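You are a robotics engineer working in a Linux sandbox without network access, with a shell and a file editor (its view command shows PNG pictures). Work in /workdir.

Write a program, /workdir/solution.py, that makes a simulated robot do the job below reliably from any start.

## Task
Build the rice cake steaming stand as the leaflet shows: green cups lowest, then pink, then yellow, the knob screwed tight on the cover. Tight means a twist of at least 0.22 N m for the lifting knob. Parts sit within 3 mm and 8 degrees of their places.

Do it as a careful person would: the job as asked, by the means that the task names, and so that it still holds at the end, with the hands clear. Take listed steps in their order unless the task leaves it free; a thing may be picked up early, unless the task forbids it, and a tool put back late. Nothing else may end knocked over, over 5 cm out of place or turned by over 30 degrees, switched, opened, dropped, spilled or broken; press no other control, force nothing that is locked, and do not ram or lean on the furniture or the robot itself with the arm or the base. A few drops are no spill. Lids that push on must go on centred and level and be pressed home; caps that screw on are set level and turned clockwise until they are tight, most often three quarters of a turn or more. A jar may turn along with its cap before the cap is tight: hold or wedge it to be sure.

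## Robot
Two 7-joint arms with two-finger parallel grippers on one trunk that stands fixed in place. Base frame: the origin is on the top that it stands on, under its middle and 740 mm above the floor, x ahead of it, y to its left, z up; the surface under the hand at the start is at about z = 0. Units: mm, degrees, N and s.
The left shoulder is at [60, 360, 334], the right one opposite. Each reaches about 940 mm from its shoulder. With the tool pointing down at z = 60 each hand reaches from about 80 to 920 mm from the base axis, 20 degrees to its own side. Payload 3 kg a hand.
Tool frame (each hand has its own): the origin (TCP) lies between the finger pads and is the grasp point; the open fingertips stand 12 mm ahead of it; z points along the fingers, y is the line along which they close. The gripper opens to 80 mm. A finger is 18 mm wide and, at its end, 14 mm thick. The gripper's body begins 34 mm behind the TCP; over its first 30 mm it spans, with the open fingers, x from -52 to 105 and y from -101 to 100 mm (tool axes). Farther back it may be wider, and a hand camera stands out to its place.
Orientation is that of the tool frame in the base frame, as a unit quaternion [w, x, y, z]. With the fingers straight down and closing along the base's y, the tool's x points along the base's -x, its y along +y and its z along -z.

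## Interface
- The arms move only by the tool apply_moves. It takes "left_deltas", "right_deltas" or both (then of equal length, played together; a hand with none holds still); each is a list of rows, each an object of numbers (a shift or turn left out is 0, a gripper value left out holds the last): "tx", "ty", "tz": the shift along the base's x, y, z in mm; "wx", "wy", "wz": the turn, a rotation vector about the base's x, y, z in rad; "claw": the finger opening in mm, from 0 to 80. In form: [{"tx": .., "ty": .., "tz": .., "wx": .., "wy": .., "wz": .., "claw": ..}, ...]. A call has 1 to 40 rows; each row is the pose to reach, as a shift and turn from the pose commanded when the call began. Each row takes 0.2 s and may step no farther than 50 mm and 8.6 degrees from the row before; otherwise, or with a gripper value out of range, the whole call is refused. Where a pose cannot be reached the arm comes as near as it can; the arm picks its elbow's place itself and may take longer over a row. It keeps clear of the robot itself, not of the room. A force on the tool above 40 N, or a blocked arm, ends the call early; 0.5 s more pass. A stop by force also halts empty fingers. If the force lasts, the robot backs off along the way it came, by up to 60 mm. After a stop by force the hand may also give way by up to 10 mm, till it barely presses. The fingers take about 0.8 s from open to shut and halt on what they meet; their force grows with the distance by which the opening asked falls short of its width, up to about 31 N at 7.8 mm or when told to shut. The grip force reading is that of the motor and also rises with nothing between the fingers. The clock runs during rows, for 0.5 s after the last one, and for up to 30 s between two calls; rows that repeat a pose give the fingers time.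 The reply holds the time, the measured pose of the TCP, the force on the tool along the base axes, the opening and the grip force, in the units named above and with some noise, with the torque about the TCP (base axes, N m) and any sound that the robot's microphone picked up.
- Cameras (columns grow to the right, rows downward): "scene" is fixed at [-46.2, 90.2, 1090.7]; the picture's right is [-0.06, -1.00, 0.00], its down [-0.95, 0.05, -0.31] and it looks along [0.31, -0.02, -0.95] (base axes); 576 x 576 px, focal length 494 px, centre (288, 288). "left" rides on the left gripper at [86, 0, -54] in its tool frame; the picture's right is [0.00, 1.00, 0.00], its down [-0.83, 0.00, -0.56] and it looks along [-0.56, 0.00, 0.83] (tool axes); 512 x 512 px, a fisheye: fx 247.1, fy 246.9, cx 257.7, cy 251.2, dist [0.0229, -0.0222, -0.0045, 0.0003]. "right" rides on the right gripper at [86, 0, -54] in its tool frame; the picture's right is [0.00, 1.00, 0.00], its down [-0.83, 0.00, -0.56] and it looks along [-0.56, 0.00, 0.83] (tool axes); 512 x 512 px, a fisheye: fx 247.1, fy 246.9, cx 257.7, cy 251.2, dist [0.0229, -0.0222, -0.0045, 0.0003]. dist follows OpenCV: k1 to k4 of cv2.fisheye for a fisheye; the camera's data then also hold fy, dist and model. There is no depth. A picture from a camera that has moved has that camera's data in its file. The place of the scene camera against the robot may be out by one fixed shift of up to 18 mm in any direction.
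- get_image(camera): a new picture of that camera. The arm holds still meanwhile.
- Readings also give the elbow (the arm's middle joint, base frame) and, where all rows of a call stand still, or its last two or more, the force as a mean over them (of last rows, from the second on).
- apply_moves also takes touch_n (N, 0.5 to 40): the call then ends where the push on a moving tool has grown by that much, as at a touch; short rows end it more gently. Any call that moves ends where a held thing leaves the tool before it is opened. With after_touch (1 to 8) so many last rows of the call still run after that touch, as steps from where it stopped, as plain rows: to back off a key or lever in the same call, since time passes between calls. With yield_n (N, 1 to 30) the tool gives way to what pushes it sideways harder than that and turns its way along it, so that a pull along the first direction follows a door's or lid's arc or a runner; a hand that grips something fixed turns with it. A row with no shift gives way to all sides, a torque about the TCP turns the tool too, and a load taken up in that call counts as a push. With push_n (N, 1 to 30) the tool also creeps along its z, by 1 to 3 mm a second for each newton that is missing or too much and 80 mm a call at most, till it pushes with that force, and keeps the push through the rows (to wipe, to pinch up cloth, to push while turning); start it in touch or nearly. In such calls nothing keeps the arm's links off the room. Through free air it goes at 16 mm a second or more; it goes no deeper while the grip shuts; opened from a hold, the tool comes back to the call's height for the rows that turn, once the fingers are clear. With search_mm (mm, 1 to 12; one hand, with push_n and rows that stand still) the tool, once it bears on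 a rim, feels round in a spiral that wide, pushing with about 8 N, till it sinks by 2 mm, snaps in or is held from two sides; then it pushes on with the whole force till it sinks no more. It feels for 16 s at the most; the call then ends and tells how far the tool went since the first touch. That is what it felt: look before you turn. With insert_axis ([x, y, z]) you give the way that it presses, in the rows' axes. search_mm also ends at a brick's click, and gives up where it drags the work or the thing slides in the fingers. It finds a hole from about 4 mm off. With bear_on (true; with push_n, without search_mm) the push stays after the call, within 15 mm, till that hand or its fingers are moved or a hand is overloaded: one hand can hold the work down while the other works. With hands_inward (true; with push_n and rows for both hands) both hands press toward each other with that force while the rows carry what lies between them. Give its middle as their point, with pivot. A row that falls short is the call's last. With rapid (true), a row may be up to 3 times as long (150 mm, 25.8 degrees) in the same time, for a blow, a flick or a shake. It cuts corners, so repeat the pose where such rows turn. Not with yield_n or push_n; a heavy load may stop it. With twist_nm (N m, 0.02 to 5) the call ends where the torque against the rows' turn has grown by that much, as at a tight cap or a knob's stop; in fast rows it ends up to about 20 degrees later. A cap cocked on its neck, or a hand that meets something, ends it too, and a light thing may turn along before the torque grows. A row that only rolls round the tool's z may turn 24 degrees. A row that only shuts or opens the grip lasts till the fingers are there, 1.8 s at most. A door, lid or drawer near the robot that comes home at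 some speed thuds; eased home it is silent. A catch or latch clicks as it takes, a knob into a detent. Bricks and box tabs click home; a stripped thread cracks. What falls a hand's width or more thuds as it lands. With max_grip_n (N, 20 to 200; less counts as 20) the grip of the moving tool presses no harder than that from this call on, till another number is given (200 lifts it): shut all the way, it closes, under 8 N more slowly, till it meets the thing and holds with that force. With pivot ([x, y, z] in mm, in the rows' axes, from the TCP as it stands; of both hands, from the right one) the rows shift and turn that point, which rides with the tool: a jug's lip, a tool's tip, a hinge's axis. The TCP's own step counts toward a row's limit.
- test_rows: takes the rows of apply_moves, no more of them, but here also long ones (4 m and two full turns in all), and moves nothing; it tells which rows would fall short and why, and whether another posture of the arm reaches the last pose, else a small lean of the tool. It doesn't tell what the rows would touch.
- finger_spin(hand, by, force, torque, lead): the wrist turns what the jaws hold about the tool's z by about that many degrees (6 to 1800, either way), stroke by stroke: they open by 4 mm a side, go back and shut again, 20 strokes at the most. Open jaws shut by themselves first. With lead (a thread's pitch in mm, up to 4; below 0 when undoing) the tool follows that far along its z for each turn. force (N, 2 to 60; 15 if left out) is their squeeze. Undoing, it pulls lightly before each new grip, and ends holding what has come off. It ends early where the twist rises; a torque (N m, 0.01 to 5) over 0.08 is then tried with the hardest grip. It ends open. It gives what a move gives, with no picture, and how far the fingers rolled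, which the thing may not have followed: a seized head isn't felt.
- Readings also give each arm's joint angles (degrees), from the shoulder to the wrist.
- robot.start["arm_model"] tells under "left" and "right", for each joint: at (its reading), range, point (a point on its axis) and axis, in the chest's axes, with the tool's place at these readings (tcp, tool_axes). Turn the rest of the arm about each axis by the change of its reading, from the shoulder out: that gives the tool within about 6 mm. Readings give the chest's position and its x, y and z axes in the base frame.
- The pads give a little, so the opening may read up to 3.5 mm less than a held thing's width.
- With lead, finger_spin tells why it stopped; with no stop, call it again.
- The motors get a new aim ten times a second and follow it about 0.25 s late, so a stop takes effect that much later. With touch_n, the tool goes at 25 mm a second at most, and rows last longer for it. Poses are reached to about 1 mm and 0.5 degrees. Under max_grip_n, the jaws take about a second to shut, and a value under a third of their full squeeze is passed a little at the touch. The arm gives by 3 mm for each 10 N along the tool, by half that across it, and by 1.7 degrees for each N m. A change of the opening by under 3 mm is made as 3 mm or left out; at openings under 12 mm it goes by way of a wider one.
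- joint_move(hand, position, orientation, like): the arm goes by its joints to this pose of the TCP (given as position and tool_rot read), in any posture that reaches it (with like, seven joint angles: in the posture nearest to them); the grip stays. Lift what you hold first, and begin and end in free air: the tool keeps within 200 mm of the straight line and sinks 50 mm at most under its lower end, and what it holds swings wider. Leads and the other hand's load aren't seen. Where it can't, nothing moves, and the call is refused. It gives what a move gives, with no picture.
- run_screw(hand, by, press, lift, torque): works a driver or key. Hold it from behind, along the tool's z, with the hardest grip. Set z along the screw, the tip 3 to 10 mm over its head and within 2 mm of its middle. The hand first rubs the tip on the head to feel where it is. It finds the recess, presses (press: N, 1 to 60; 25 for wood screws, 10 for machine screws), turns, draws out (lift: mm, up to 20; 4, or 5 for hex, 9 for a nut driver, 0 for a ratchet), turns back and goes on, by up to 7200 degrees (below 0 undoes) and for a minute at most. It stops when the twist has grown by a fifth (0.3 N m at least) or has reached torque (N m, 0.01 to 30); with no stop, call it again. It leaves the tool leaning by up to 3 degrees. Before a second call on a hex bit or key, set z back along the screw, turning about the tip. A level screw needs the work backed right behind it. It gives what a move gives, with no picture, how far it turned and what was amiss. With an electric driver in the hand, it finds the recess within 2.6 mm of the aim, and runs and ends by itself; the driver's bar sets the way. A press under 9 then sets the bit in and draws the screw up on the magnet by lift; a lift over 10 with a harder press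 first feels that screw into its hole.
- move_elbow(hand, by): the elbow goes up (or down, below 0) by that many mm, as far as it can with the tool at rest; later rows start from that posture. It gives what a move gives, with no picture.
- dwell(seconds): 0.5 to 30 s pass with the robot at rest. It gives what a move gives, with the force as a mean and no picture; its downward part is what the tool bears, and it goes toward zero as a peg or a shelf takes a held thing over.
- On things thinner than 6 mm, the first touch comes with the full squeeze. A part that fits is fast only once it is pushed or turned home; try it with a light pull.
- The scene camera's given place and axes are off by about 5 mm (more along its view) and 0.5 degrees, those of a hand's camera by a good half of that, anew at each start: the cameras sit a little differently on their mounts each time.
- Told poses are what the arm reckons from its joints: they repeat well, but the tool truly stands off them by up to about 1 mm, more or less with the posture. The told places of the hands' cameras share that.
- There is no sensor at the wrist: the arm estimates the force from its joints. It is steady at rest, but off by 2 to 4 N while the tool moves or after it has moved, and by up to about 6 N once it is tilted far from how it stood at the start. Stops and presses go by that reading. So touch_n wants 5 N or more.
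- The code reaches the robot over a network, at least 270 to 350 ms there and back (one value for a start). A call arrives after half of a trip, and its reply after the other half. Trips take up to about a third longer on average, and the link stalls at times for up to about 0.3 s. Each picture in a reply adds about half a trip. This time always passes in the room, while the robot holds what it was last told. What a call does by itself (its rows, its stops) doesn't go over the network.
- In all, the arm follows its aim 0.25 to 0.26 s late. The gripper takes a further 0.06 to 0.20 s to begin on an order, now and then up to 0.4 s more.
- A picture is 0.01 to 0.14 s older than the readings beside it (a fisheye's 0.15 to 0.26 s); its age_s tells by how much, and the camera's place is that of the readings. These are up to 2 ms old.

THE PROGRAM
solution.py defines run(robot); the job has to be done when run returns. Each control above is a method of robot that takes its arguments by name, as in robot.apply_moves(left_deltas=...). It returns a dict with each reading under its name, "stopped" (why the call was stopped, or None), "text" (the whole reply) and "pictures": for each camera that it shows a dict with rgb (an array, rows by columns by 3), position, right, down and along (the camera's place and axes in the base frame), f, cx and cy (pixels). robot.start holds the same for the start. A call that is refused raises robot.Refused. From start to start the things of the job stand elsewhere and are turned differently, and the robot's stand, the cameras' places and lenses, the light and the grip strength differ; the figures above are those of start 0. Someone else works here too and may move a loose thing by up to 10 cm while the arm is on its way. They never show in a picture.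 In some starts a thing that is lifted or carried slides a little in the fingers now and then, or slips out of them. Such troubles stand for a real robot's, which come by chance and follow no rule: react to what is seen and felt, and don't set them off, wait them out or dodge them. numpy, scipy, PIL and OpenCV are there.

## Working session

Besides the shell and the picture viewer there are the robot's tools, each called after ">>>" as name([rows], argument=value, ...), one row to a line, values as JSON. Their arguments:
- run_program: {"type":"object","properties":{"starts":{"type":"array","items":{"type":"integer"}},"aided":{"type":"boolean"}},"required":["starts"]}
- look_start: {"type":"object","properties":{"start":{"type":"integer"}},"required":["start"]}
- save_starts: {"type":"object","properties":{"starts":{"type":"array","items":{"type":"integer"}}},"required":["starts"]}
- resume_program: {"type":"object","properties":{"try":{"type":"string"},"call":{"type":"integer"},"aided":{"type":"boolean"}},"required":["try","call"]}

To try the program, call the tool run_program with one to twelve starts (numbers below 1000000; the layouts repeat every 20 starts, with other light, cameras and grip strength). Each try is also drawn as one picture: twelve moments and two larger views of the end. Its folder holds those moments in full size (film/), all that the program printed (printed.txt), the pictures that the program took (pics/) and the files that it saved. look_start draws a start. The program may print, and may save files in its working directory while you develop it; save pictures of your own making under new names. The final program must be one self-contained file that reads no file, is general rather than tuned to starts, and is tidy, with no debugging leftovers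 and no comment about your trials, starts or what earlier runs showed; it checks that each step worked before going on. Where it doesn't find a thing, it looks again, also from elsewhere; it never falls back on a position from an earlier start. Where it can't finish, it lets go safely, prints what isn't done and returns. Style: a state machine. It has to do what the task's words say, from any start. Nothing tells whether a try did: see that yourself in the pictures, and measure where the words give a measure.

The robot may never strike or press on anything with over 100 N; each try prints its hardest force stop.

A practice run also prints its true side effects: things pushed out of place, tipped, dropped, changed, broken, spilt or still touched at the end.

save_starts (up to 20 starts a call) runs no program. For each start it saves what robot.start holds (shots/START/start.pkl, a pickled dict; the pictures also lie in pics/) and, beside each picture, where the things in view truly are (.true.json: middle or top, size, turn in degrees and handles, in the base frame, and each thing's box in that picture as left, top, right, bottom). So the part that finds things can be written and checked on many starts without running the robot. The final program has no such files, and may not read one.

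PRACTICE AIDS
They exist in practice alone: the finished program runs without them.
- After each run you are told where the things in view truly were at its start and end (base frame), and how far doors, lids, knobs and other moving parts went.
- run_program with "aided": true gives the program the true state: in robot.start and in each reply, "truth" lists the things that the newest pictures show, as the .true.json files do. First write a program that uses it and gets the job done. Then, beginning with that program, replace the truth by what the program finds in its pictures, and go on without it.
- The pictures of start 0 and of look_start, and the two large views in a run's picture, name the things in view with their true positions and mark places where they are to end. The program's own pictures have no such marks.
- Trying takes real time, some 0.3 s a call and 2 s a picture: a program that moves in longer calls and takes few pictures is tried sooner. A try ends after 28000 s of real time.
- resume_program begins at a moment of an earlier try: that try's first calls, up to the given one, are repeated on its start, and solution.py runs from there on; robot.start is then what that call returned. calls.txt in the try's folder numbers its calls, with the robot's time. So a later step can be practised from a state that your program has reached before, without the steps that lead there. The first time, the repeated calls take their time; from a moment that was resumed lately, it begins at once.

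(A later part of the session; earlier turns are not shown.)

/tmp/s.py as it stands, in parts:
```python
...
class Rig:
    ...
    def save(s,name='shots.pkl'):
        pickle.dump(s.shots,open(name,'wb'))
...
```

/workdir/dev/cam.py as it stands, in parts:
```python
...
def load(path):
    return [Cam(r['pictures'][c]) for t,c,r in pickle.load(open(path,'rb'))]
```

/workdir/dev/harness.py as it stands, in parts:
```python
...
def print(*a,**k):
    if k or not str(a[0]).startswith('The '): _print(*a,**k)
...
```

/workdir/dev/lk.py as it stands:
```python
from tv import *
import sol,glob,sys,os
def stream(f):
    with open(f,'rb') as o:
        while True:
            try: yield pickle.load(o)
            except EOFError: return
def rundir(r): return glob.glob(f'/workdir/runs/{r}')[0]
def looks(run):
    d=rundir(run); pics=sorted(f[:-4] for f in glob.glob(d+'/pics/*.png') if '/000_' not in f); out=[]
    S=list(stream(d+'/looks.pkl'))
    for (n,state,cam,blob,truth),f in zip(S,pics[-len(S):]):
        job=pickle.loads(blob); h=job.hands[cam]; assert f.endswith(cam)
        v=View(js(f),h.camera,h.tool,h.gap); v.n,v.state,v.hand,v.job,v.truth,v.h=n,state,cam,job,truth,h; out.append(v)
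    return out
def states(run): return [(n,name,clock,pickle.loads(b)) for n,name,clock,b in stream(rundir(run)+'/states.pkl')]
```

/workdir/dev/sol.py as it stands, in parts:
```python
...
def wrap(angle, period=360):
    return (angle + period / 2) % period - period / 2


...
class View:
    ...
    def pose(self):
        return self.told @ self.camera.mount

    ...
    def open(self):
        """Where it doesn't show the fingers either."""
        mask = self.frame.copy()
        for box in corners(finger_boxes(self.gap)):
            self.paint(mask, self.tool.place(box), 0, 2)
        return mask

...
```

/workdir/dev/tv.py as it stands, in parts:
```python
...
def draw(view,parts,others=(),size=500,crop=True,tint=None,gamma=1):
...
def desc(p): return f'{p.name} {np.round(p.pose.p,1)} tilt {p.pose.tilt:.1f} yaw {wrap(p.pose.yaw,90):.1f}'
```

```bash
cd /workdir/dev; for s in 30 33 36; do ./sb 033_start$s "does not sit" 14; done; for s in 30 33 36; do ./lg 033_start$s | grep -A32 "does not sit" | grep -v "joint\|look" | cut -c1-170 | head -14; echo; done
```

```text
236 look right
    load pink cup [9.0,-0.2,25.9] t162.0 y-10.8 rod base [304.9,-50.1,14.0] t0.0 y-2.3 top tier [305.3,-49.7,79.9] t0.1 y-1.5
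--- carry @236 step 10
237 440s joint r [42,-4,-4,142,10,57,-153] -> [372.9,-85.8,207.0] [37,-4,1,142,10,57,-153] g 42.4 F [-1.4,-0.3,0.1]
238 442s joint r [38,6,9,143,24,42,-132] -> [339.6,-16.8,143.2] [41,6,6,142,24,42,-132] g 42.4 F [-1.1,-1.8,0.4]
239 look right
    load pink cup [8.9,-0.1,25.8] t161.8 y-11.5 rod base [304.4,-50.1,14.0] t0.0 y-2.3 top tier [304.8,-49.8,80.1] t0.0 y-1.3
--- seat @239 step 10
240 444s apply r {tx: 0.72,ty: 0.01,tz: -22.84,wz: 0.01} -> [340.9,-16.5,121.0] [40,9,6,142,25,39,-134] g 42.4 F [-0.1,0.2,0.5]
241 446s apply r {tx: -0.58,ty: -0.29,tz: -12.64} -> [340.4,-16.5,108.4] [40,11,7,142,26,37,-135] g 42.6 F [-1.1,-0.1,0.3]
--- release @241 step 10
242 448s apply r {claw: 56.0} -> [340.9,-16.1,108.8] [40,11,7,142,26,38,-135] g 55.8 F [0.3,1.3,1.2]
243 449s apply r {tx: -1.71,ty: -0.28,tz: 34.56} -> [339.2,-17.7,142.1] [40,6,7,143,24,42,-132] g 56.3 F [2.9,-2.4,-1.3]
244 look right
!!! setback the part does not sit in its place

240 454s apply r {tx: -1.74,ty: 0.4,tz: 61.1,wz: 0.01} -> [411.4,-85.6,102.2] [-1,17,33,138,12,42,-139] g 42.6 F [1.0,1.7,-1.0]
--- carry @240 step 7
241 456s joint r [17,25,34,116,-6,58,-167] -> [397.1,69.8,157.1] [16,25,36,116,-8,58,-166] g 42.6 F [-0.2,1.1,0.4]
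242 458s joint r [35,32,35,94,-25,74,-195] -> [352.8,199.4,221.5] [34,33,36,94,-26,74,-195] g 42.6 F [-1.8,1.6,-0.5]
243 460s joint r [37,20,32,123,-21,62,-188] -> [268.7,82.2,142.1] [35,20,33,123,-21,62,-188] g 42.6 F [-0.6,0.3,-0.4]
244 look right
    load pink cup [10.3,0.1,24.9] t157.8 y19.7 rod base [305.7,49.2,14.0] t0.0 y1.0 top tier [305.2,49.7,79.6] t0.0 y-0.6
--- seat @244 step 7
245 461s apply r {tx: 2.79,ty: 2.99,tz: -22.57,wy: -0.01,wz: -0.06} -> [270.7,85.5,119.6] [36,24,32,122,-22,61,-183] g 42.6 F [-0.5,-0.1,-0.4]
246 463s apply r {tx: 0.79,ty: -0.31,tz: -12.07} -> [271.5,85.1,109.5] [36,25,31,122,-23,60,-183] g 42.6 F [1.2,0.7,1.1] STOP5
--- release @246 step 7
247 464s apply r {claw: 56.0} -> [271.5,85.1,109.4] [36,25,31,122,-23,60,-183] g 55.7 F [1.0,0.5,0.7]
248 466s apply r {tx: -0.08,ty: -1.11,tz: 33.13} -> [271.5,83.7,142.8] [35,21,33,122,-20,63,-185] g 55.7 F [0.8,0.8,-1.8]
249 look right
!!! setback the part does not sit in its place

349 622s joint r [7,-9,42,150,-7,31,-91] -> [366.8,-36.4,198.8] [6,-9,43,150,-6,31,-92] g 43.5 F [1.0,0.5,-2.3]
350 624s joint r [11,-5,41,148,-16,27,-52] -> [354.0,3.8,197.8] [10,-5,42,149,-16,27,-53] g 43.5 F [1.2,0.2,-2.0]
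351 626s joint r [16,-2,41,147,-26,24,-14] -> [333.9,43.8,195.6] [9,-2,47,147,-26,23,-14] g 43.5 F [1.8,-0.3,-1.5]
352 628s joint r [20,2,40,145,-36,20,24] -> [305.1,81.9,192.7] [11,2,48,145,-36,20,24] g 43.5 F [0.8,-0.8,-2.8]
353 630s joint r [25,6,39,143,-45,16,63] -> [269.0,117.7,187.1] [25,6,38,143,-46,16,63] g 43.5 F [0.4,-0.1,-2.4]
354 look right
    load yellow cup [11.0,-0.1,25.9] t156.3 y19.7 rod base [306.1,150.3,14.0] t0.0 y-3.2 top tier [305.2,150.1,123.8] t0.1 y-2.6
--- seat @354 step 13
355 632s apply r {tx: -0.39,ty: -1.06,tz: -22.15,wx: 0.01,wy: -0.02,wz: 0.01} -> [268.2,116.2,164.7] [28,10,34,142,-58,15,74] g 43.5 F [0.7,0.3,-1.3]
356 633s apply r {tx: 0.41,ty: 0.44,tz: -11.75,wx: 0.01,wy: -0.01} -> [268.3,116.3,153.3] [29,12,32,141,-66,15,80] g 43.5 F [1.3,1.6,-2.0]
--- release @356 step 13
357 634s apply r {claw: 56.0} -> [268.4,116.2,153.2] [30,12,32,140,-67,14,80] g 55.4 F [0.3,0.6,-1.5]
358 636s apply r {tx: 1.1,ty: 1.25,tz: 34.75,wy: 0.01} -> [269.8,117.5,188.2] [26,6,37,143,-49,15,66] g 55.4 F [-0.4,0.0,-1.7]
359 look right
!!! setback the part does not sit in its place

!!! setback the part does not sit in its place
    pink cup [272.1,-16.0,71.1] t0.2 y-16.2
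--- recover @244 step 10
--- survey @244 step 10
    cpu 5.2
    | base [304.5,-50.9,14.0] t0.0 y-2.3 | tier [304.5,-50.4,36.0] t0.1 y0.5 | green cup [270.9,-84.0,26.9] t0.0 y0.2 | green cup [338.8,-83.3,27.0] t0.0 y0.2 | green cup
--- choose @258 step 11
    cpu 2.6
--- approach @258 step 11
261 489s apply r {'claw': 44.0} -> [196.9,-735.7,359.1] [-13,-43,-48,140,-32,74,28] g 44.5 F [-0.6,-1.6,0.6] T 0.0
    mark[approach] 0.98 tier [238.5,300.6,14.0] t0.0 y-12.7
    tier [238.5,300.6,14.0] t0.0 y-12.7
--- grasp @264 step 11
265 499s apply r {'tx': -0.61,'ty': 2.15,'tz': -59.91,'wx': 0.01} -> [237.6,301.4,54.2] [41,52,36,98,-34,36,-36] g 44.5 F [-0.2,0.4,2.5] T 0.13

!!! setback the part does not sit in its place
    tier [305.2,49.7,79.6] t0.0 y-0.6
--- recover @249 step 7
250 467s apply r {'tz': 6.32} -> [271.2,84.1,148.8] [35,20,33,122,-20,64,-186] g 55.7 F [0.5,1.1,2.1] T -0.18
--- survey @250 step 7
    cpu 8.2
    | base [304.1,49.4,14.0] t0.0 y1.0 | tier [304.2,49.2,36.0] t0.2 y-1.5 | green cup [271.4,84.7,26.8] t0.1 y-0.3 | green cup [339.7,82.4,27.1] t0.1 y-0.3 | green cup [
--- choose @266 step 7
--- approach @266 step 7
269 510s apply r {'claw': 56.0} -> [289.1,-687.4,358.6] [0,-42,-47,140,-31,74,26] g 55.7 F [1.7,0.4,-0.9] T 0.02

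!!! setback the part does not sit in its place
    yellow cup [275.0,187.1,114.8] t0.1 y32.5
--- recover @359 step 13
--- survey @359 step 13
    cpu 4.2
    | base [306.8,150.1,14.0] t0.0 y-3.2 | tier [307.5,149.8,36.3] t0.3 y-2.4 | green cup [275.3,185.4,27.1] t0.0 y-0.0 | green cup [273.4,117.3,27.2] t0.0 y-0.0 | green 
--- choose @371 step 14
    cpu 1.6
--- approach @371 step 14
374 667s apply r {'claw': 56.0} -> [423.0,-529.4,359.4] [0,-29,-22,142,-12,66,10] g 55.4 F [0.3,-0.8,-1.9] T 0.17
    mark[approach] 0.80 yellow cup [492.4,-219.6,14.0] t0.0 y-0.3
    yellow cup [492.4,-219.6,14.0] t0.0 y-0.3
--- grasp @377 step 14
378 675s apply r {'tx': -1.35,'ty': -0.75,'tz': -60.53} -> [492.1,-218.7,41.0] [58,29,-26,150,32,-11,25] g 55.4 F [0.4,0.2,-1.2] T 0.13
```

```bash
cd /workdir/dev; ./lg 033_start33 | grep -A75 "does not sit" | grep -v "joint" | sed -E "s/'//g; s/ T -?[0-9.]+//" | cut -c1-170 | head -60; W=2000 ./lg 033_start33 | grep -A35 "does not sit" | grep '| base' | tr '|' '\n'; cat > /tmp/v.py <<'E'
from lk import *
L=[v for v in looks('033_start33') if 244<=v.n<=300]
ims=[]
for v in L:
    print(v.n,v.state,end='; ')
    if v.n in(244,249) or v.state in('approach','inspect') or v is [x for x in L if x.n<=266][-1]: ims.append(Image.fromarray(v.rgb).resize((500,500)))
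from cam import hcat
W=Image.new('RGB',(1500,1000))
for i,im in enumerate(ims[:6]): W.paste(im,(500*(i%3),500*(i//3)))
W.save('/tmp/a.png')
E
PYTHONPATH=. python3 /tmp/v.py
```

```text
!!! setback the part does not sit in its place
    tier [305.2,49.7,79.6] t0.0 y-0.6
--- recover @249 step 7
250 467s apply r {tz: 6.32} -> [271.2,84.1,148.8] [35,20,33,122,-20,64,-186] g 55.7 F [0.5,1.1,2.1]
--- survey @250 step 7
255 look right
257 look right
261 look left
263 look left
266 look left
    cpu 8.2
    | base [304.1,49.4,14.0] t0.0 y1.0 | tier [304.2,49.2,36.0] t0.2 y-1.5 | green cup [271.4,84.7,26.8] t0.1 y-0.3 | green cup [339.7,82.4,27.1] t0.1 y-0.3 | green cup [
--- choose @266 step 7
--- approach @266 step 7
269 510s apply r {claw: 56.0} -> [289.1,-687.4,358.6] [0,-42,-47,140,-31,74,26] g 55.7 F [1.7,0.4,-0.9]
274 look right
    mark[approach] 0.40 pink cup [272.8,89.1,82.8] t0.0 y-0.1
!!! setback the pink cup is not where it was
    pink cup [272.8,89.1,82.8] t0.0 y-0.1
--- recover @274 step 7
--- survey @274 step 7
278 look right
280 look right
284 look left
286 look left
289 look left
    cpu 6.1
    | base [304.1,49.8,14.0] t0.0 y1.0 | tier [304.2,49.7,36.0] t0.2 y-1.5 | green cup [271.4,85.2,26.8] t0.1 y-0.3 | green cup [339.7,82.9,27.1] t0.1 y-0.3 | green cup [
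--- choose @289 step 7
--- approach @289 step 7
292 558s apply r {claw: 56.0} -> [289.4,-687.7,359.1] [0,-42,-47,140,-31,73,26] g 55.7 F [0.3,-1.4,1.2]
297 look right
    mark[approach] 0.42 pink cup [272.3,88.9,82.6] t0.0 y-0.2
!!! setback the pink cup is not where it was
    cpu 2.1
    pink cup [272.3,88.9,82.6] t0.0 y-0.2
--- recover @297 step 7
--- survey @297 step 7
302 look right
    
 base [304.1,49.4,14.0] t0.0 y1.0 
 tier [304.2,49.2,36.0] t0.2 y-1.5 
 green cup [271.4,84.7,26.8] t0.1 y-0.3 
 green cup [339.7,82.4,27.1] t0.1 y-0.3 
 green cup [269.8,16.6,26.9] t0.1 y-0.3 
 green cup [338.4,14.8,27.2] t0.1 y-0.3 
 tier [303.6,49.9,79.8] t0.1 y-7.2 
 cover [548.9,217.7,10.1] t9.1 y-0.2 
 tier [294.2,387.0,14.0] t0.0 y-0.1 
 pink cup [261.1,-298.6,14.0] t0.0 y0.4 
 pink cup [500.3,-11.0,14.0] t0.0 y-0.0 
 pink cup [419.5,-415.9,0.0] t0.0 y-0.5 
 pink cup [276.0,89.5,82.8] t0.0 y-0.1 
 yellow cup [471.2,-158.9,14.0] t0.0 y0.3 
 yellow cup [370.2,-240.9,14.0] t0.0 y0.6 
 yellow cup [287.7,-183.0,14.0] t0.0 y-0.2 
 yellow cup [357.9,-398.3,0.0] t0.0 y0.1 
 knob [501.1,93.5,21.0] t58.9 y-9.9Traceback (most recent call last):
  File "/tmp/v.py", line 1, in <module>
    from lk import *
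  File "/workdir/dev/lk.py", line 1, in <module>
    from tv import *
  File "/workdir/dev/tv.py", line 1, in <module>
    from sol import *
  File "/workdir/dev/sol.py", line 10, in <module>
    import cv2
ModuleNotFoundError: No module named 'cv2'
```

View /tmp/a.png

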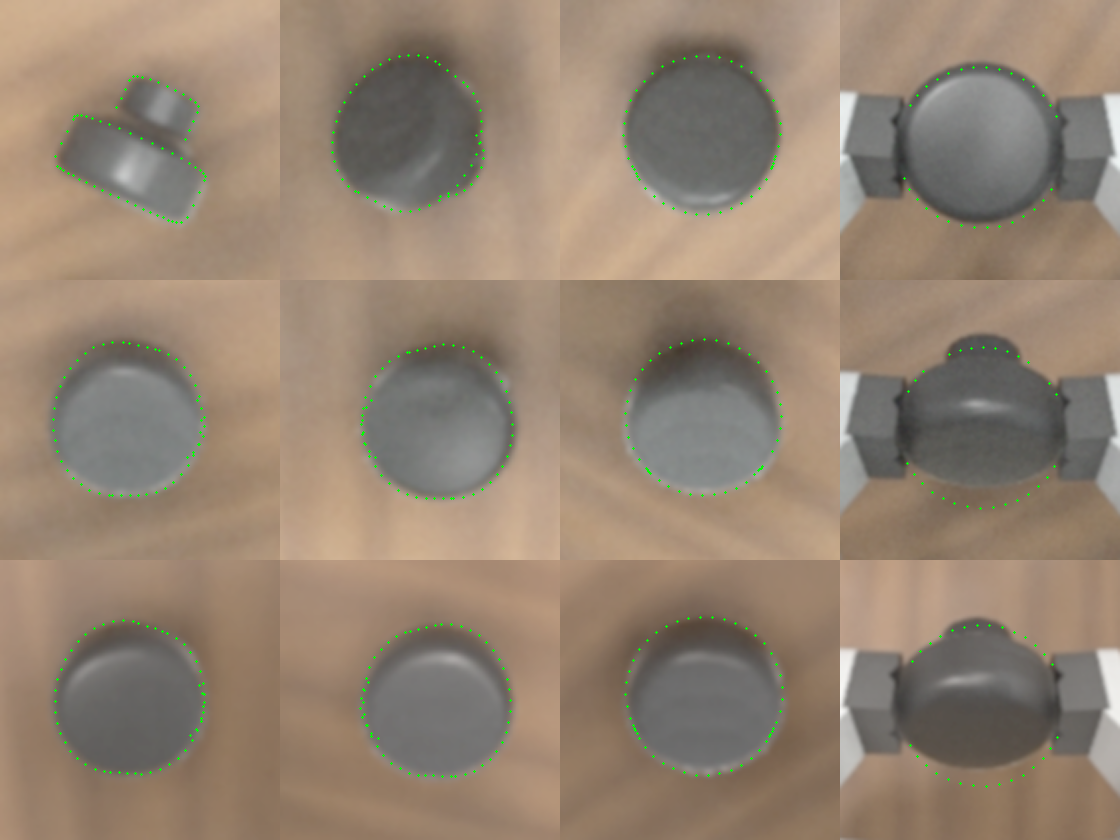

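```bash
cd /workdir/dev; echo $PYTHONPATH; PYTHONPATH=.:$PYTHONPATH python3 /tmp/v.py; echo; ./lg 033_start33 | grep -A140 "does not sit" | tail -72 | grep -v "joint" | sed -E "s/'//g; s/ T -?[0-9.]+//" | cut -c1-170 | head -40
```

```text
244 carry; 
--- recover @297 step 7
--- survey @297 step 7
302 look right
304 look right
307 look left
309 look left
312 look left
    cpu 7.3
    | base [304.4,49.5,14.0] t0.0 y1.0 | tier [304.5,49.3,36.0] t0.2 y-1.5 | green cup [271.7,84.8,26.8] t0.1 y-0.3 | green cup [340.0,82.5,27.1] t0.1 y-0.3 | green cup [
--- choose @312 step 8
--- approach @312 step 8
315 610s apply r {claw: 56.0} -> [289.2,-687.2,359.2] [1,-42,-47,140,-31,74,27] g 55.7 F [0.0,-1.0,0.4]
318 look right
    mark[approach] 0.88 pink cup [500.7,-12.6,14.0] t0.0 y-0.1
    pink cup [500.7,-12.6,14.0] t0.0 y-0.1
--- grasp @318 step 8
319 619s apply r {tx: 0.44,ty: -0.95,tz: -59.54} -> [500.8,-12.5,42.5] [37,32,-4,134,-27,-10,22] g 55.7 F [0.6,1.5,2.6]
320 621s apply r {claw: 0.0} -> [500.9,-12.7,42.3] [37,32,-4,134,-27,-10,22] g 42.9 F [0.7,1.2,1.5]
321 622s apply r {tx: -0.15,ty: 0.9,tz: 59.2} -> [500.7,-12.1,101.6] [28,23,6,137,-27,-1,20] g 42.6 F [0.6,1.8,0.4]
--- carry @321 step 8
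326 look right
    load pink cup [11.2,-0.1,26.7] t157.7 y-40.3 rod base [305.5,49.5,14.0] t0.0 y1.0 top tier [305.1,50.1,79.7] t0.2 y-7.2
--- seat @326 step 8
327 632s apply r {tx: 0.01,ty: -0.63,tz: -22.46} -> [266.1,19.9,121.4] [89,7,-36,153,-75,2,92] g 42.6 F [0.8,0.5,-1.5]
328 634s apply r {tx: 0.21,ty: 0.27,tz: -11.86,wx: 0.01} -> [265.7,20.0,109.5] [90,10,-38,150,-86,0,103] g 42.6 F [-0.6,1.2,0.5]
--- release @328 step 8
329 635s apply r {claw: 56.0} -> [265.8,19.8,109.6] [90,10,-38,150,-85,0,103] g 55.7 F [-0.3,1.4,1.0]
330 636s apply r {tx: 1.47,ty: 1.09,tz: 34.94} -> [268.0,21.6,144.9] [88,1,-34,155,-66,6,82] g 55.7 F [-0.3,1.2,1.3]
331 look right
    pink cup [267.8,21.0,70.6] t0.0 y-2.8
--- choose @331 step 9
--- approach @331 step 9
335 646s apply l {claw: 56.0} -> [197.0,736.0,359.1] [-13,-43,-48,140,-32,74,28] g 56.3 F [-1.4,0.2,-1.1]
338 look left
    mark[approach] 0.89 pink cup [260.0,-298.7,14.0] t0.0 y-0.2
    pink cup [260.0,-298.7,14.0] t0.0 y-0.2
--- grasp @338 step 9
339 656s apply l {tx: 0.28,ty: -0.68,tz: -59.63} -> [261.6,-299.7,42.2] [54,47,16,106,-37,9,18] g 56.3 F [-0.2,1.2,0.0]
340 658s apply l {claw: 0.0} -> [261.8,-299.6,42.1] [53,47,17,106,-37,9,18] g 41.5 F [0.3,1.3,-0.2]
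341 659s apply l {tx: -0.47,ty: 0.76,tz: 59.4,wz: 0.01} -> [261.0,-298.6,101.1] [48,40,23,109,-35,15,16] g 41.5 F [-1.2,-0.6,-0.8]Traceback (most recent call last):
    typemode, rawmode, color_modes = _fromarray_typemap[typekey]
                                     ~~~~~~~~~~~~~~~~~~^^^^^^^^^
KeyError: ((1, 1, 3), '<f4')

The above exception was the direct cause of the following exception:

Traceback (most recent call last):
  File "/tmp/v.py", line 6, in <module>
    if v.n in(244,249) or v.state in('approach','inspect') or v is [x for x in L if x.n<=266][-1]: ims.append(Image.fromarray(v.rgb).resize((500,500)))
                                                                                                              ~~~~~~~~~~~~~~~^^^^^^^
TypeError: Cannot handle this data type: (1, 1, 3), <f4
```

View /tmp/a.png

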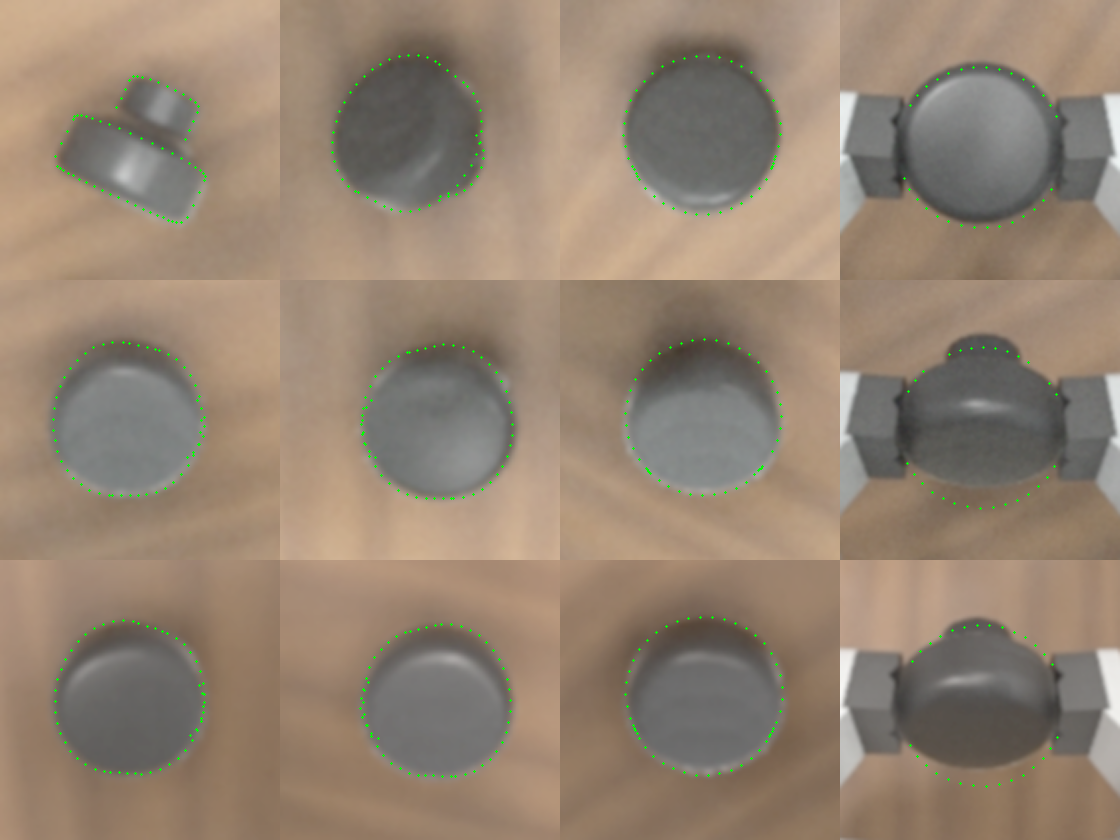

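```bash
cd /workdir/dev; cat > /tmp/v.py <<'E'
from lk import *
L=[v for v in looks('033_start33') if v.n in(244,249,266,274,312,331)]
W=Image.new('RGB',(1500,1000))
for i,v in enumerate(L):
    j=v.job; P=j.stack[j.top:]
    if v.n>249: P=[j.stack[j.top]]
    print(v.n,v.state,desc(P[0]))
    W.paste(draw(v,P,size=500),(500*(i%3),500*(i//3)))
W.save('/tmp/b.png')
E
PYTHONPATH=.:$PYTHONPATH python3 /tmp/v.py; ls ../runs/033_start33; sed -n 1,75p src/10_base.py | grep -v '^$' | cut -c1-170
```

```text
244 carry tier [303.9  50.3  80. ] tilt 0.0 yaw 3.0
249 release tier [305.2  49.7  79.6] tilt 0.0 yaw -0.6
266 survey tier [304.9  50.7  79.8] tilt 0.1 yaw -7.3
274 approach tier [303.6  49.9  79.8] tilt 0.1 yaw -7.2
312 survey tier [304.8  49.5  79.3] tilt 0.2 yaw -7.1
331 release tier [305.1  50.1  79.7] tilt 0.2 yaw -7.2
calls.txt
film
film.png
log.txt
looks.pkl
pics
printed.txt
solution.py
states.pkl
"""Builds the rice cake steaming stand: three tiers of cups on a square rod, cover and knob.
Lengths are in mm, angles in degrees, forces in N; poses are in the robot's base frame.
"""
import itertools
from contextlib import suppress
from dataclasses import dataclass, replace
from functools import cached_property, partial
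import cv2
import numpy as np
from scipy.spatial.distance import cdist
from scipy.spatial.transform import Rotation
# ---------------------------------------------------------------- the kit and the bench
COLOURS = ('green', 'pink', 'yellow')           # from the lowest tier up
PLATES = ('tier', 'cover')
FLAT = ('base', *PLATES)
LEAFLET = [('base', ''), *(sort for colour in COLOURS for sort in [('tier', '')] + [('cup', colour)] * 4),
           ('cover', ''), ('knob', '')]
SOLIDS = {                                      # cylinders along a part: radius, from, to
    'base': ((60.5, 0, 7), (13.4, 7, 22), (6, 22, 174.5), (3, 174.5, 183.5)),
    'tier': ((73.8, 0, 3), (10.9, 3, 44)),
    'cover': ((73.8, 0, 3), (10.9, 3, 22)),
    'cup': ((15.5, 0, 12), (21.85, 12, 30)),
    'knob': ((8.6, 0, 13.7), (16.5, 13.7, 26)),
}
HEIGHT = {kind: solids[-1][2] for kind, solids in SOLIDS.items()}
WIDTH = {kind: max(solid[0] for solid in solids) for kind, solids in SOLIDS.items()}
COLLAR, PLATE, CUP_FOOT, THREAD = 22, 3, 12, 7
ROD_HALF, ROD_CHAMFER, BORE_HALF, SEAT_RADIUS = 5.0, 3.0, 5.45, 17.2
SEATS = np.array([[x, y, 0] for x, y in ((1, 1), (-1, 1), (-1, -1), (1, -1))]) * 48 / np.sqrt(2)
BOARD_TOP, BOARD_HALF = 14.0, np.array([161.0, 413.0])
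UP = np.array([0.0, 0.0, 1.0])
# ---------------------------------------------------------------- geometry
def norm(v):
    return np.sqrt(np.einsum('...i,...i', v, v))
def unit(v):
    return v / (norm(v)[..., None] + 1e-12)
def turn(vector):
    """The rotation by a rotation vector in degrees."""
    return cv2.Rodrigues(np.radians(np.asarray(vector, float)))[0]
def turn_of(R):
    """The rotation vector of a rotation, in degrees."""
    return Rotation.from_matrix(R).as_rotvec(degrees=True)
def about_z(angle):
    c, s = np.cos(np.radians(angle)), np.sin(np.radians(angle))
    o = np.zeros_like(c)
    return np.stack([c, -s, o, s, c, o, o, o, o + 1], -1).reshape(np.shape(c) + (3, 3))
def about_y(angle):
    c, s = np.cos(np.radians(angle)), np.sin(np.radians(angle))
    o = np.zeros_like(c)
    return np.stack([c, o, s, o, o + 1, o, -s, o, c], -1).reshape(np.shape(c) + (3, 3))
def swing(a, b):
    """The shortest rotation that takes the direction a to b."""
    axis = np.cross(a, b)
    return turn(unit(axis) * np.degrees(np.arctan2(norm(axis), a @ b)))
```

View /tmp/b.png

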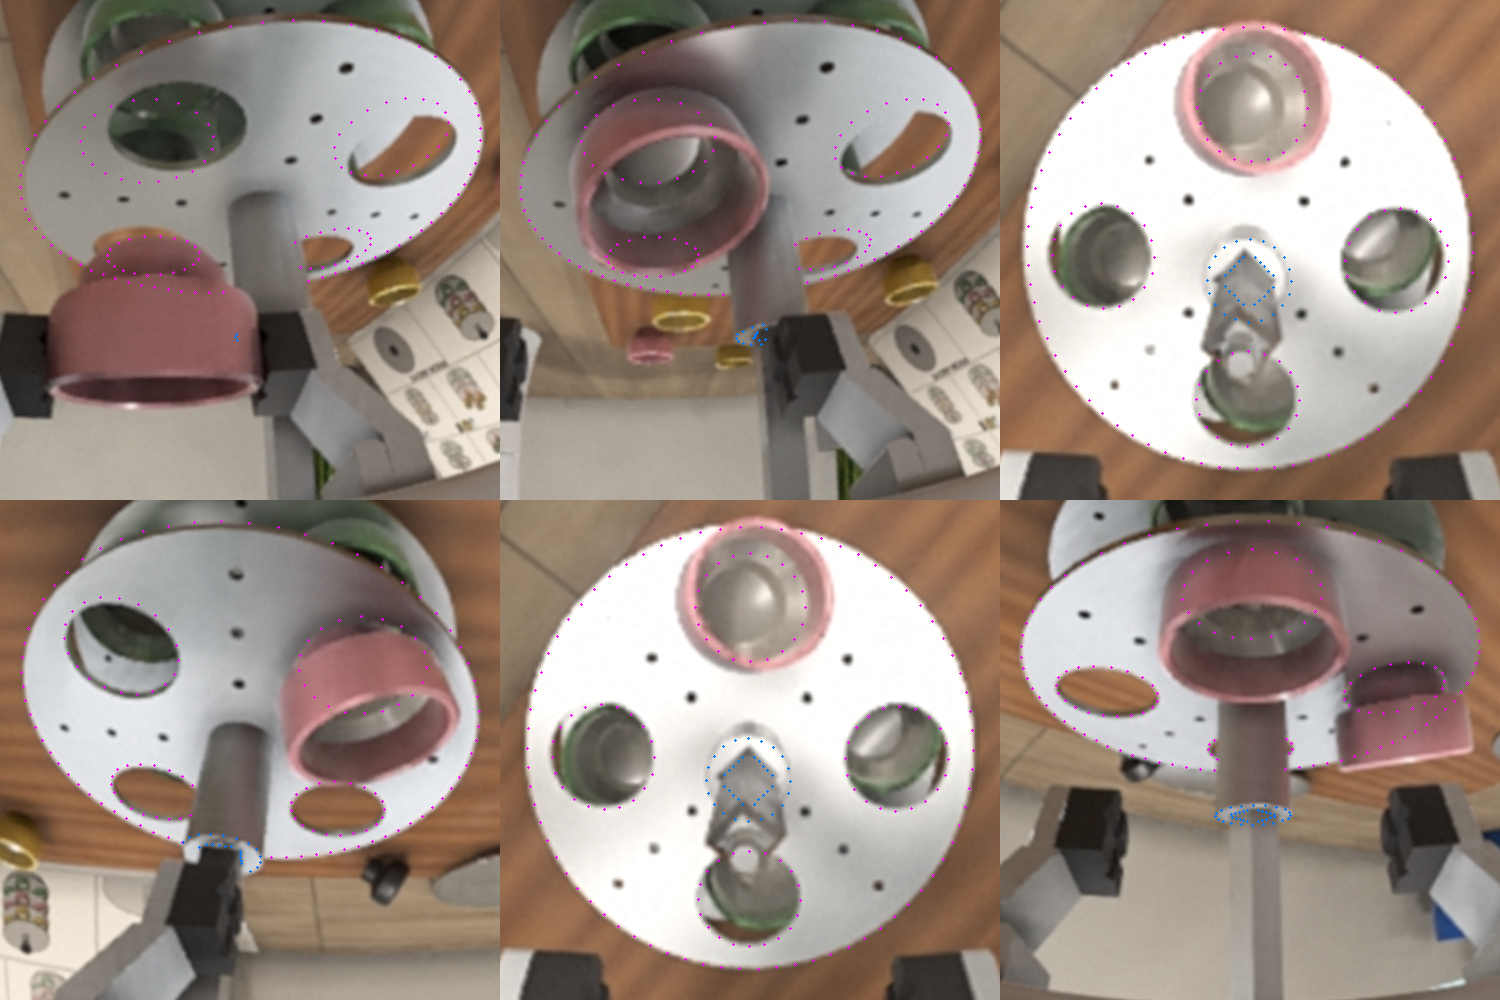

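```bash
cd /workdir/dev; python3 - <<'E'
import json,glob
d=json.load(open('/workdir/shots/13/pics/000_scene.true.json'))
T=d if isinstance(d,list) else d.get('things',d)
for x in T[:30] if isinstance(T,list) else T.items():
    if 'cup' not in str(x): print(str(x)[:400])
E
cat > /tmp/y.py <<'E'
from lk import *
for r in sorted(glob.glob('/workdir/runs/03[13]_start*')):
    S=states(os.path.basename(r)); j=S[-1][3]
    if len(j.stack)<18: continue
    first=[x[3] for x in S if x[1]=='choose'][0]
    H=[]
    for k in (1,6,11):
        ys=[wrap(x[3].stack[k].pose.yaw,90) for x in S if x[1] in('seat','audit') and len(x[3].stack)>k and x[3].top==k]
        y0=[wrap(x[3].stack[k].pose.yaw,90) for x in S if len(x[3].stack)==k+1][0]
        H.append(f'{y0:5.1f}>'+' '.join(f'{y:.0f}' for y in ys)+f' ={wrap(j.stack[k].pose.yaw,90):5.1f}')
    print(r[-2:],f'base {wrap(first.stack[0].pose.yaw,90):5.1f} {wrap(j.stack[0].pose.yaw,90):5.1f} |',' | '.join(H))
E
PYTHONPATH=.:$PYTHONPATH python3 /tmp/y.py
```

```text
{'name': 'steaming tier', 'centre': [295.0, 387.0, 36.0], 'size': [146.0, 146.0, 44.0], 'yaw': -90.0, 'tilt': 0, 'foot_top_z': [14.0, 58.0], 'box': [70, 279, 145, 349]}
{'name': 'steaming tier', 'centre': [497.0, 401.0, 36.0], 'size': [146.0, 146.0, 44.0], 'yaw': -7.0, 'tilt': 0, 'foot_top_z': [14.0, 58.0], 'box': [86, 201, 156, 255]}
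{'name': 'steaming tier', 'centre': [295.0, 218.0, 36.0], 'size': [146.0, 146.0, 44.0], 'yaw': -90.0, 'tilt': 0, 'foot_top_z': [14.0, 58.0], 'box': [153, 286, 228, 357]}
{'name': 'drip cover', 'centre': [552.0, 218.0, 23.0], 'size': [146.0, 146.0, 22.0], 'yaw': -176.0, 'tilt': 9, 'foot_top_z': [-1.0, 46.0], 'box': [176, 183, 244, 237]}
20 base  -0.2  -0.2 |  -0.9>-1 -1 -0 -0 -0 = -0.5 |  -1.2>-1 -1 -0 -1 -1 = -0.5 |  -1.5>-2 -2 -1 -1 -1 = -1.4
21 base  -0.7   1.7 |  -2.3>-2 -2 -2 -1 -1 = -1.7 |  -1.0>-1 -1 -1 -1 -1 = -1.2 |  -2.3>-2 -3 -2 -1 -1 = -1.7
22 base   1.2  -0.6 |   2.9>3 4 3 2 2 =  2.6 |  -0.5>-1 -0 0 1 1 =  0.5 |   0.1>-0 1 -1 -0 -0 = -0.2
23 base  -0.3   0.2 |  -0.6>-0 -1 -0 0 0 = -0.1 |  -0.3>-1 -1 -0 -0 -0 = -0.7 |  -0.4>-0 -1 -0 -0 -0 = -0.5
25 base  -0.3   0.0 |  -1.1>-1 -1 -0 -1 -1 = -1.2 |  -1.5>-2 -1 -1 -1 -1 = -1.2 |  -1.6>-2 -2 -1 -1 -1 = -1.1
26 base   0.2   1.0 |  -0.3>-0 -0 0 0 0 = -0.2 |  -2.3>-2 -2 -2 -2 -2 = -2.3 |  -2.1>-2 -2 -2 -2 -2 = -2.2
27 base  -0.7   0.9 |  -0.7>-1 -1 -1 -1 -1 = -0.9 |   0.3>0 0 -2 1 1 = -0.4 |   0.2>-0 -0 -1 -0 -0 = -0.5
28 base   0.4   0.7 |   4.9>5 5 5 5 5 =  5.3 |   6.8>7 6 7 6 6 =  6.2 |   1.0>1 1 1 1 1 =  1.1
29 base   0.1   0.1 |  -1.6>-2 -1 -2 -2 -2 = -1.6 |  -0.1>-0 0 0 -0 -0 =  0.5 |   0.2>0 1 -1 0 0 =  0.3
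30 base  -0.4   1.0 |   0.2>1 1 0 0 0 =  0.5 |  -1.3>-1 -1 -1 -1 = -0.5 |  -0.9>-0 -1 -0 -1 -1 = -1.2
32 base   0.2   1.1 |  -1.5>-2 -1 -1 -1 -1 = -0.9 |   0.5>0 1 0 0 0 =  0.1 |  -0.1>-0 0 -0 0 0 =  0.3
33 base  -0.6   0.5 |  -1.0>-1 -1 -1 -1 -1 = -1.5 |   3.0>-1 -7 -7 -7 -7 = -7.1 |  -0.5>-0 -0 -0 -0 -0 =  0.1
34 base   0.3   1.0 |  -0.4>-0 -0 -1 -1 -1 = -0.3 |  -0.2>-0 -0 -2 0 0 = -0.3 |   0.2>0 -0 -0 0 0 = -0.3
35 base  -0.7   0.4 |  -1.8>-2 -2 -1 -1 -1 = -1.6 |  -0.9>-1 -1 0 -1 -1 = -1.3 |  -1.0>-1 -1 -1 0 0 = -0.8
36 base  -0.9   4.3 |  -2.1>-2 -2 -2 -2 -2 = -2.4 |   0.1>0 0 -1 -0 -0 = -0.3 |  -3.1>-3 -3 4 4 4 =  4.9
37 base   1.1   2.1 |  -3.5>-4 -3 -3 -3 -3 = -3.8 |   0.1>-0 0 -1 -0 -0 = -0.0 |  -0.1>-0 0 -0 -0 -0 =  0.7
38 base   0.3   0.5 |  -1.8>-2 -2 -1 -1 -1 = -1.4 |  -1.0>-1 -1 -0 -1 -1 = -1.1 |  -2.4>-2 -3 -2 -3 -3 = -2.7
```

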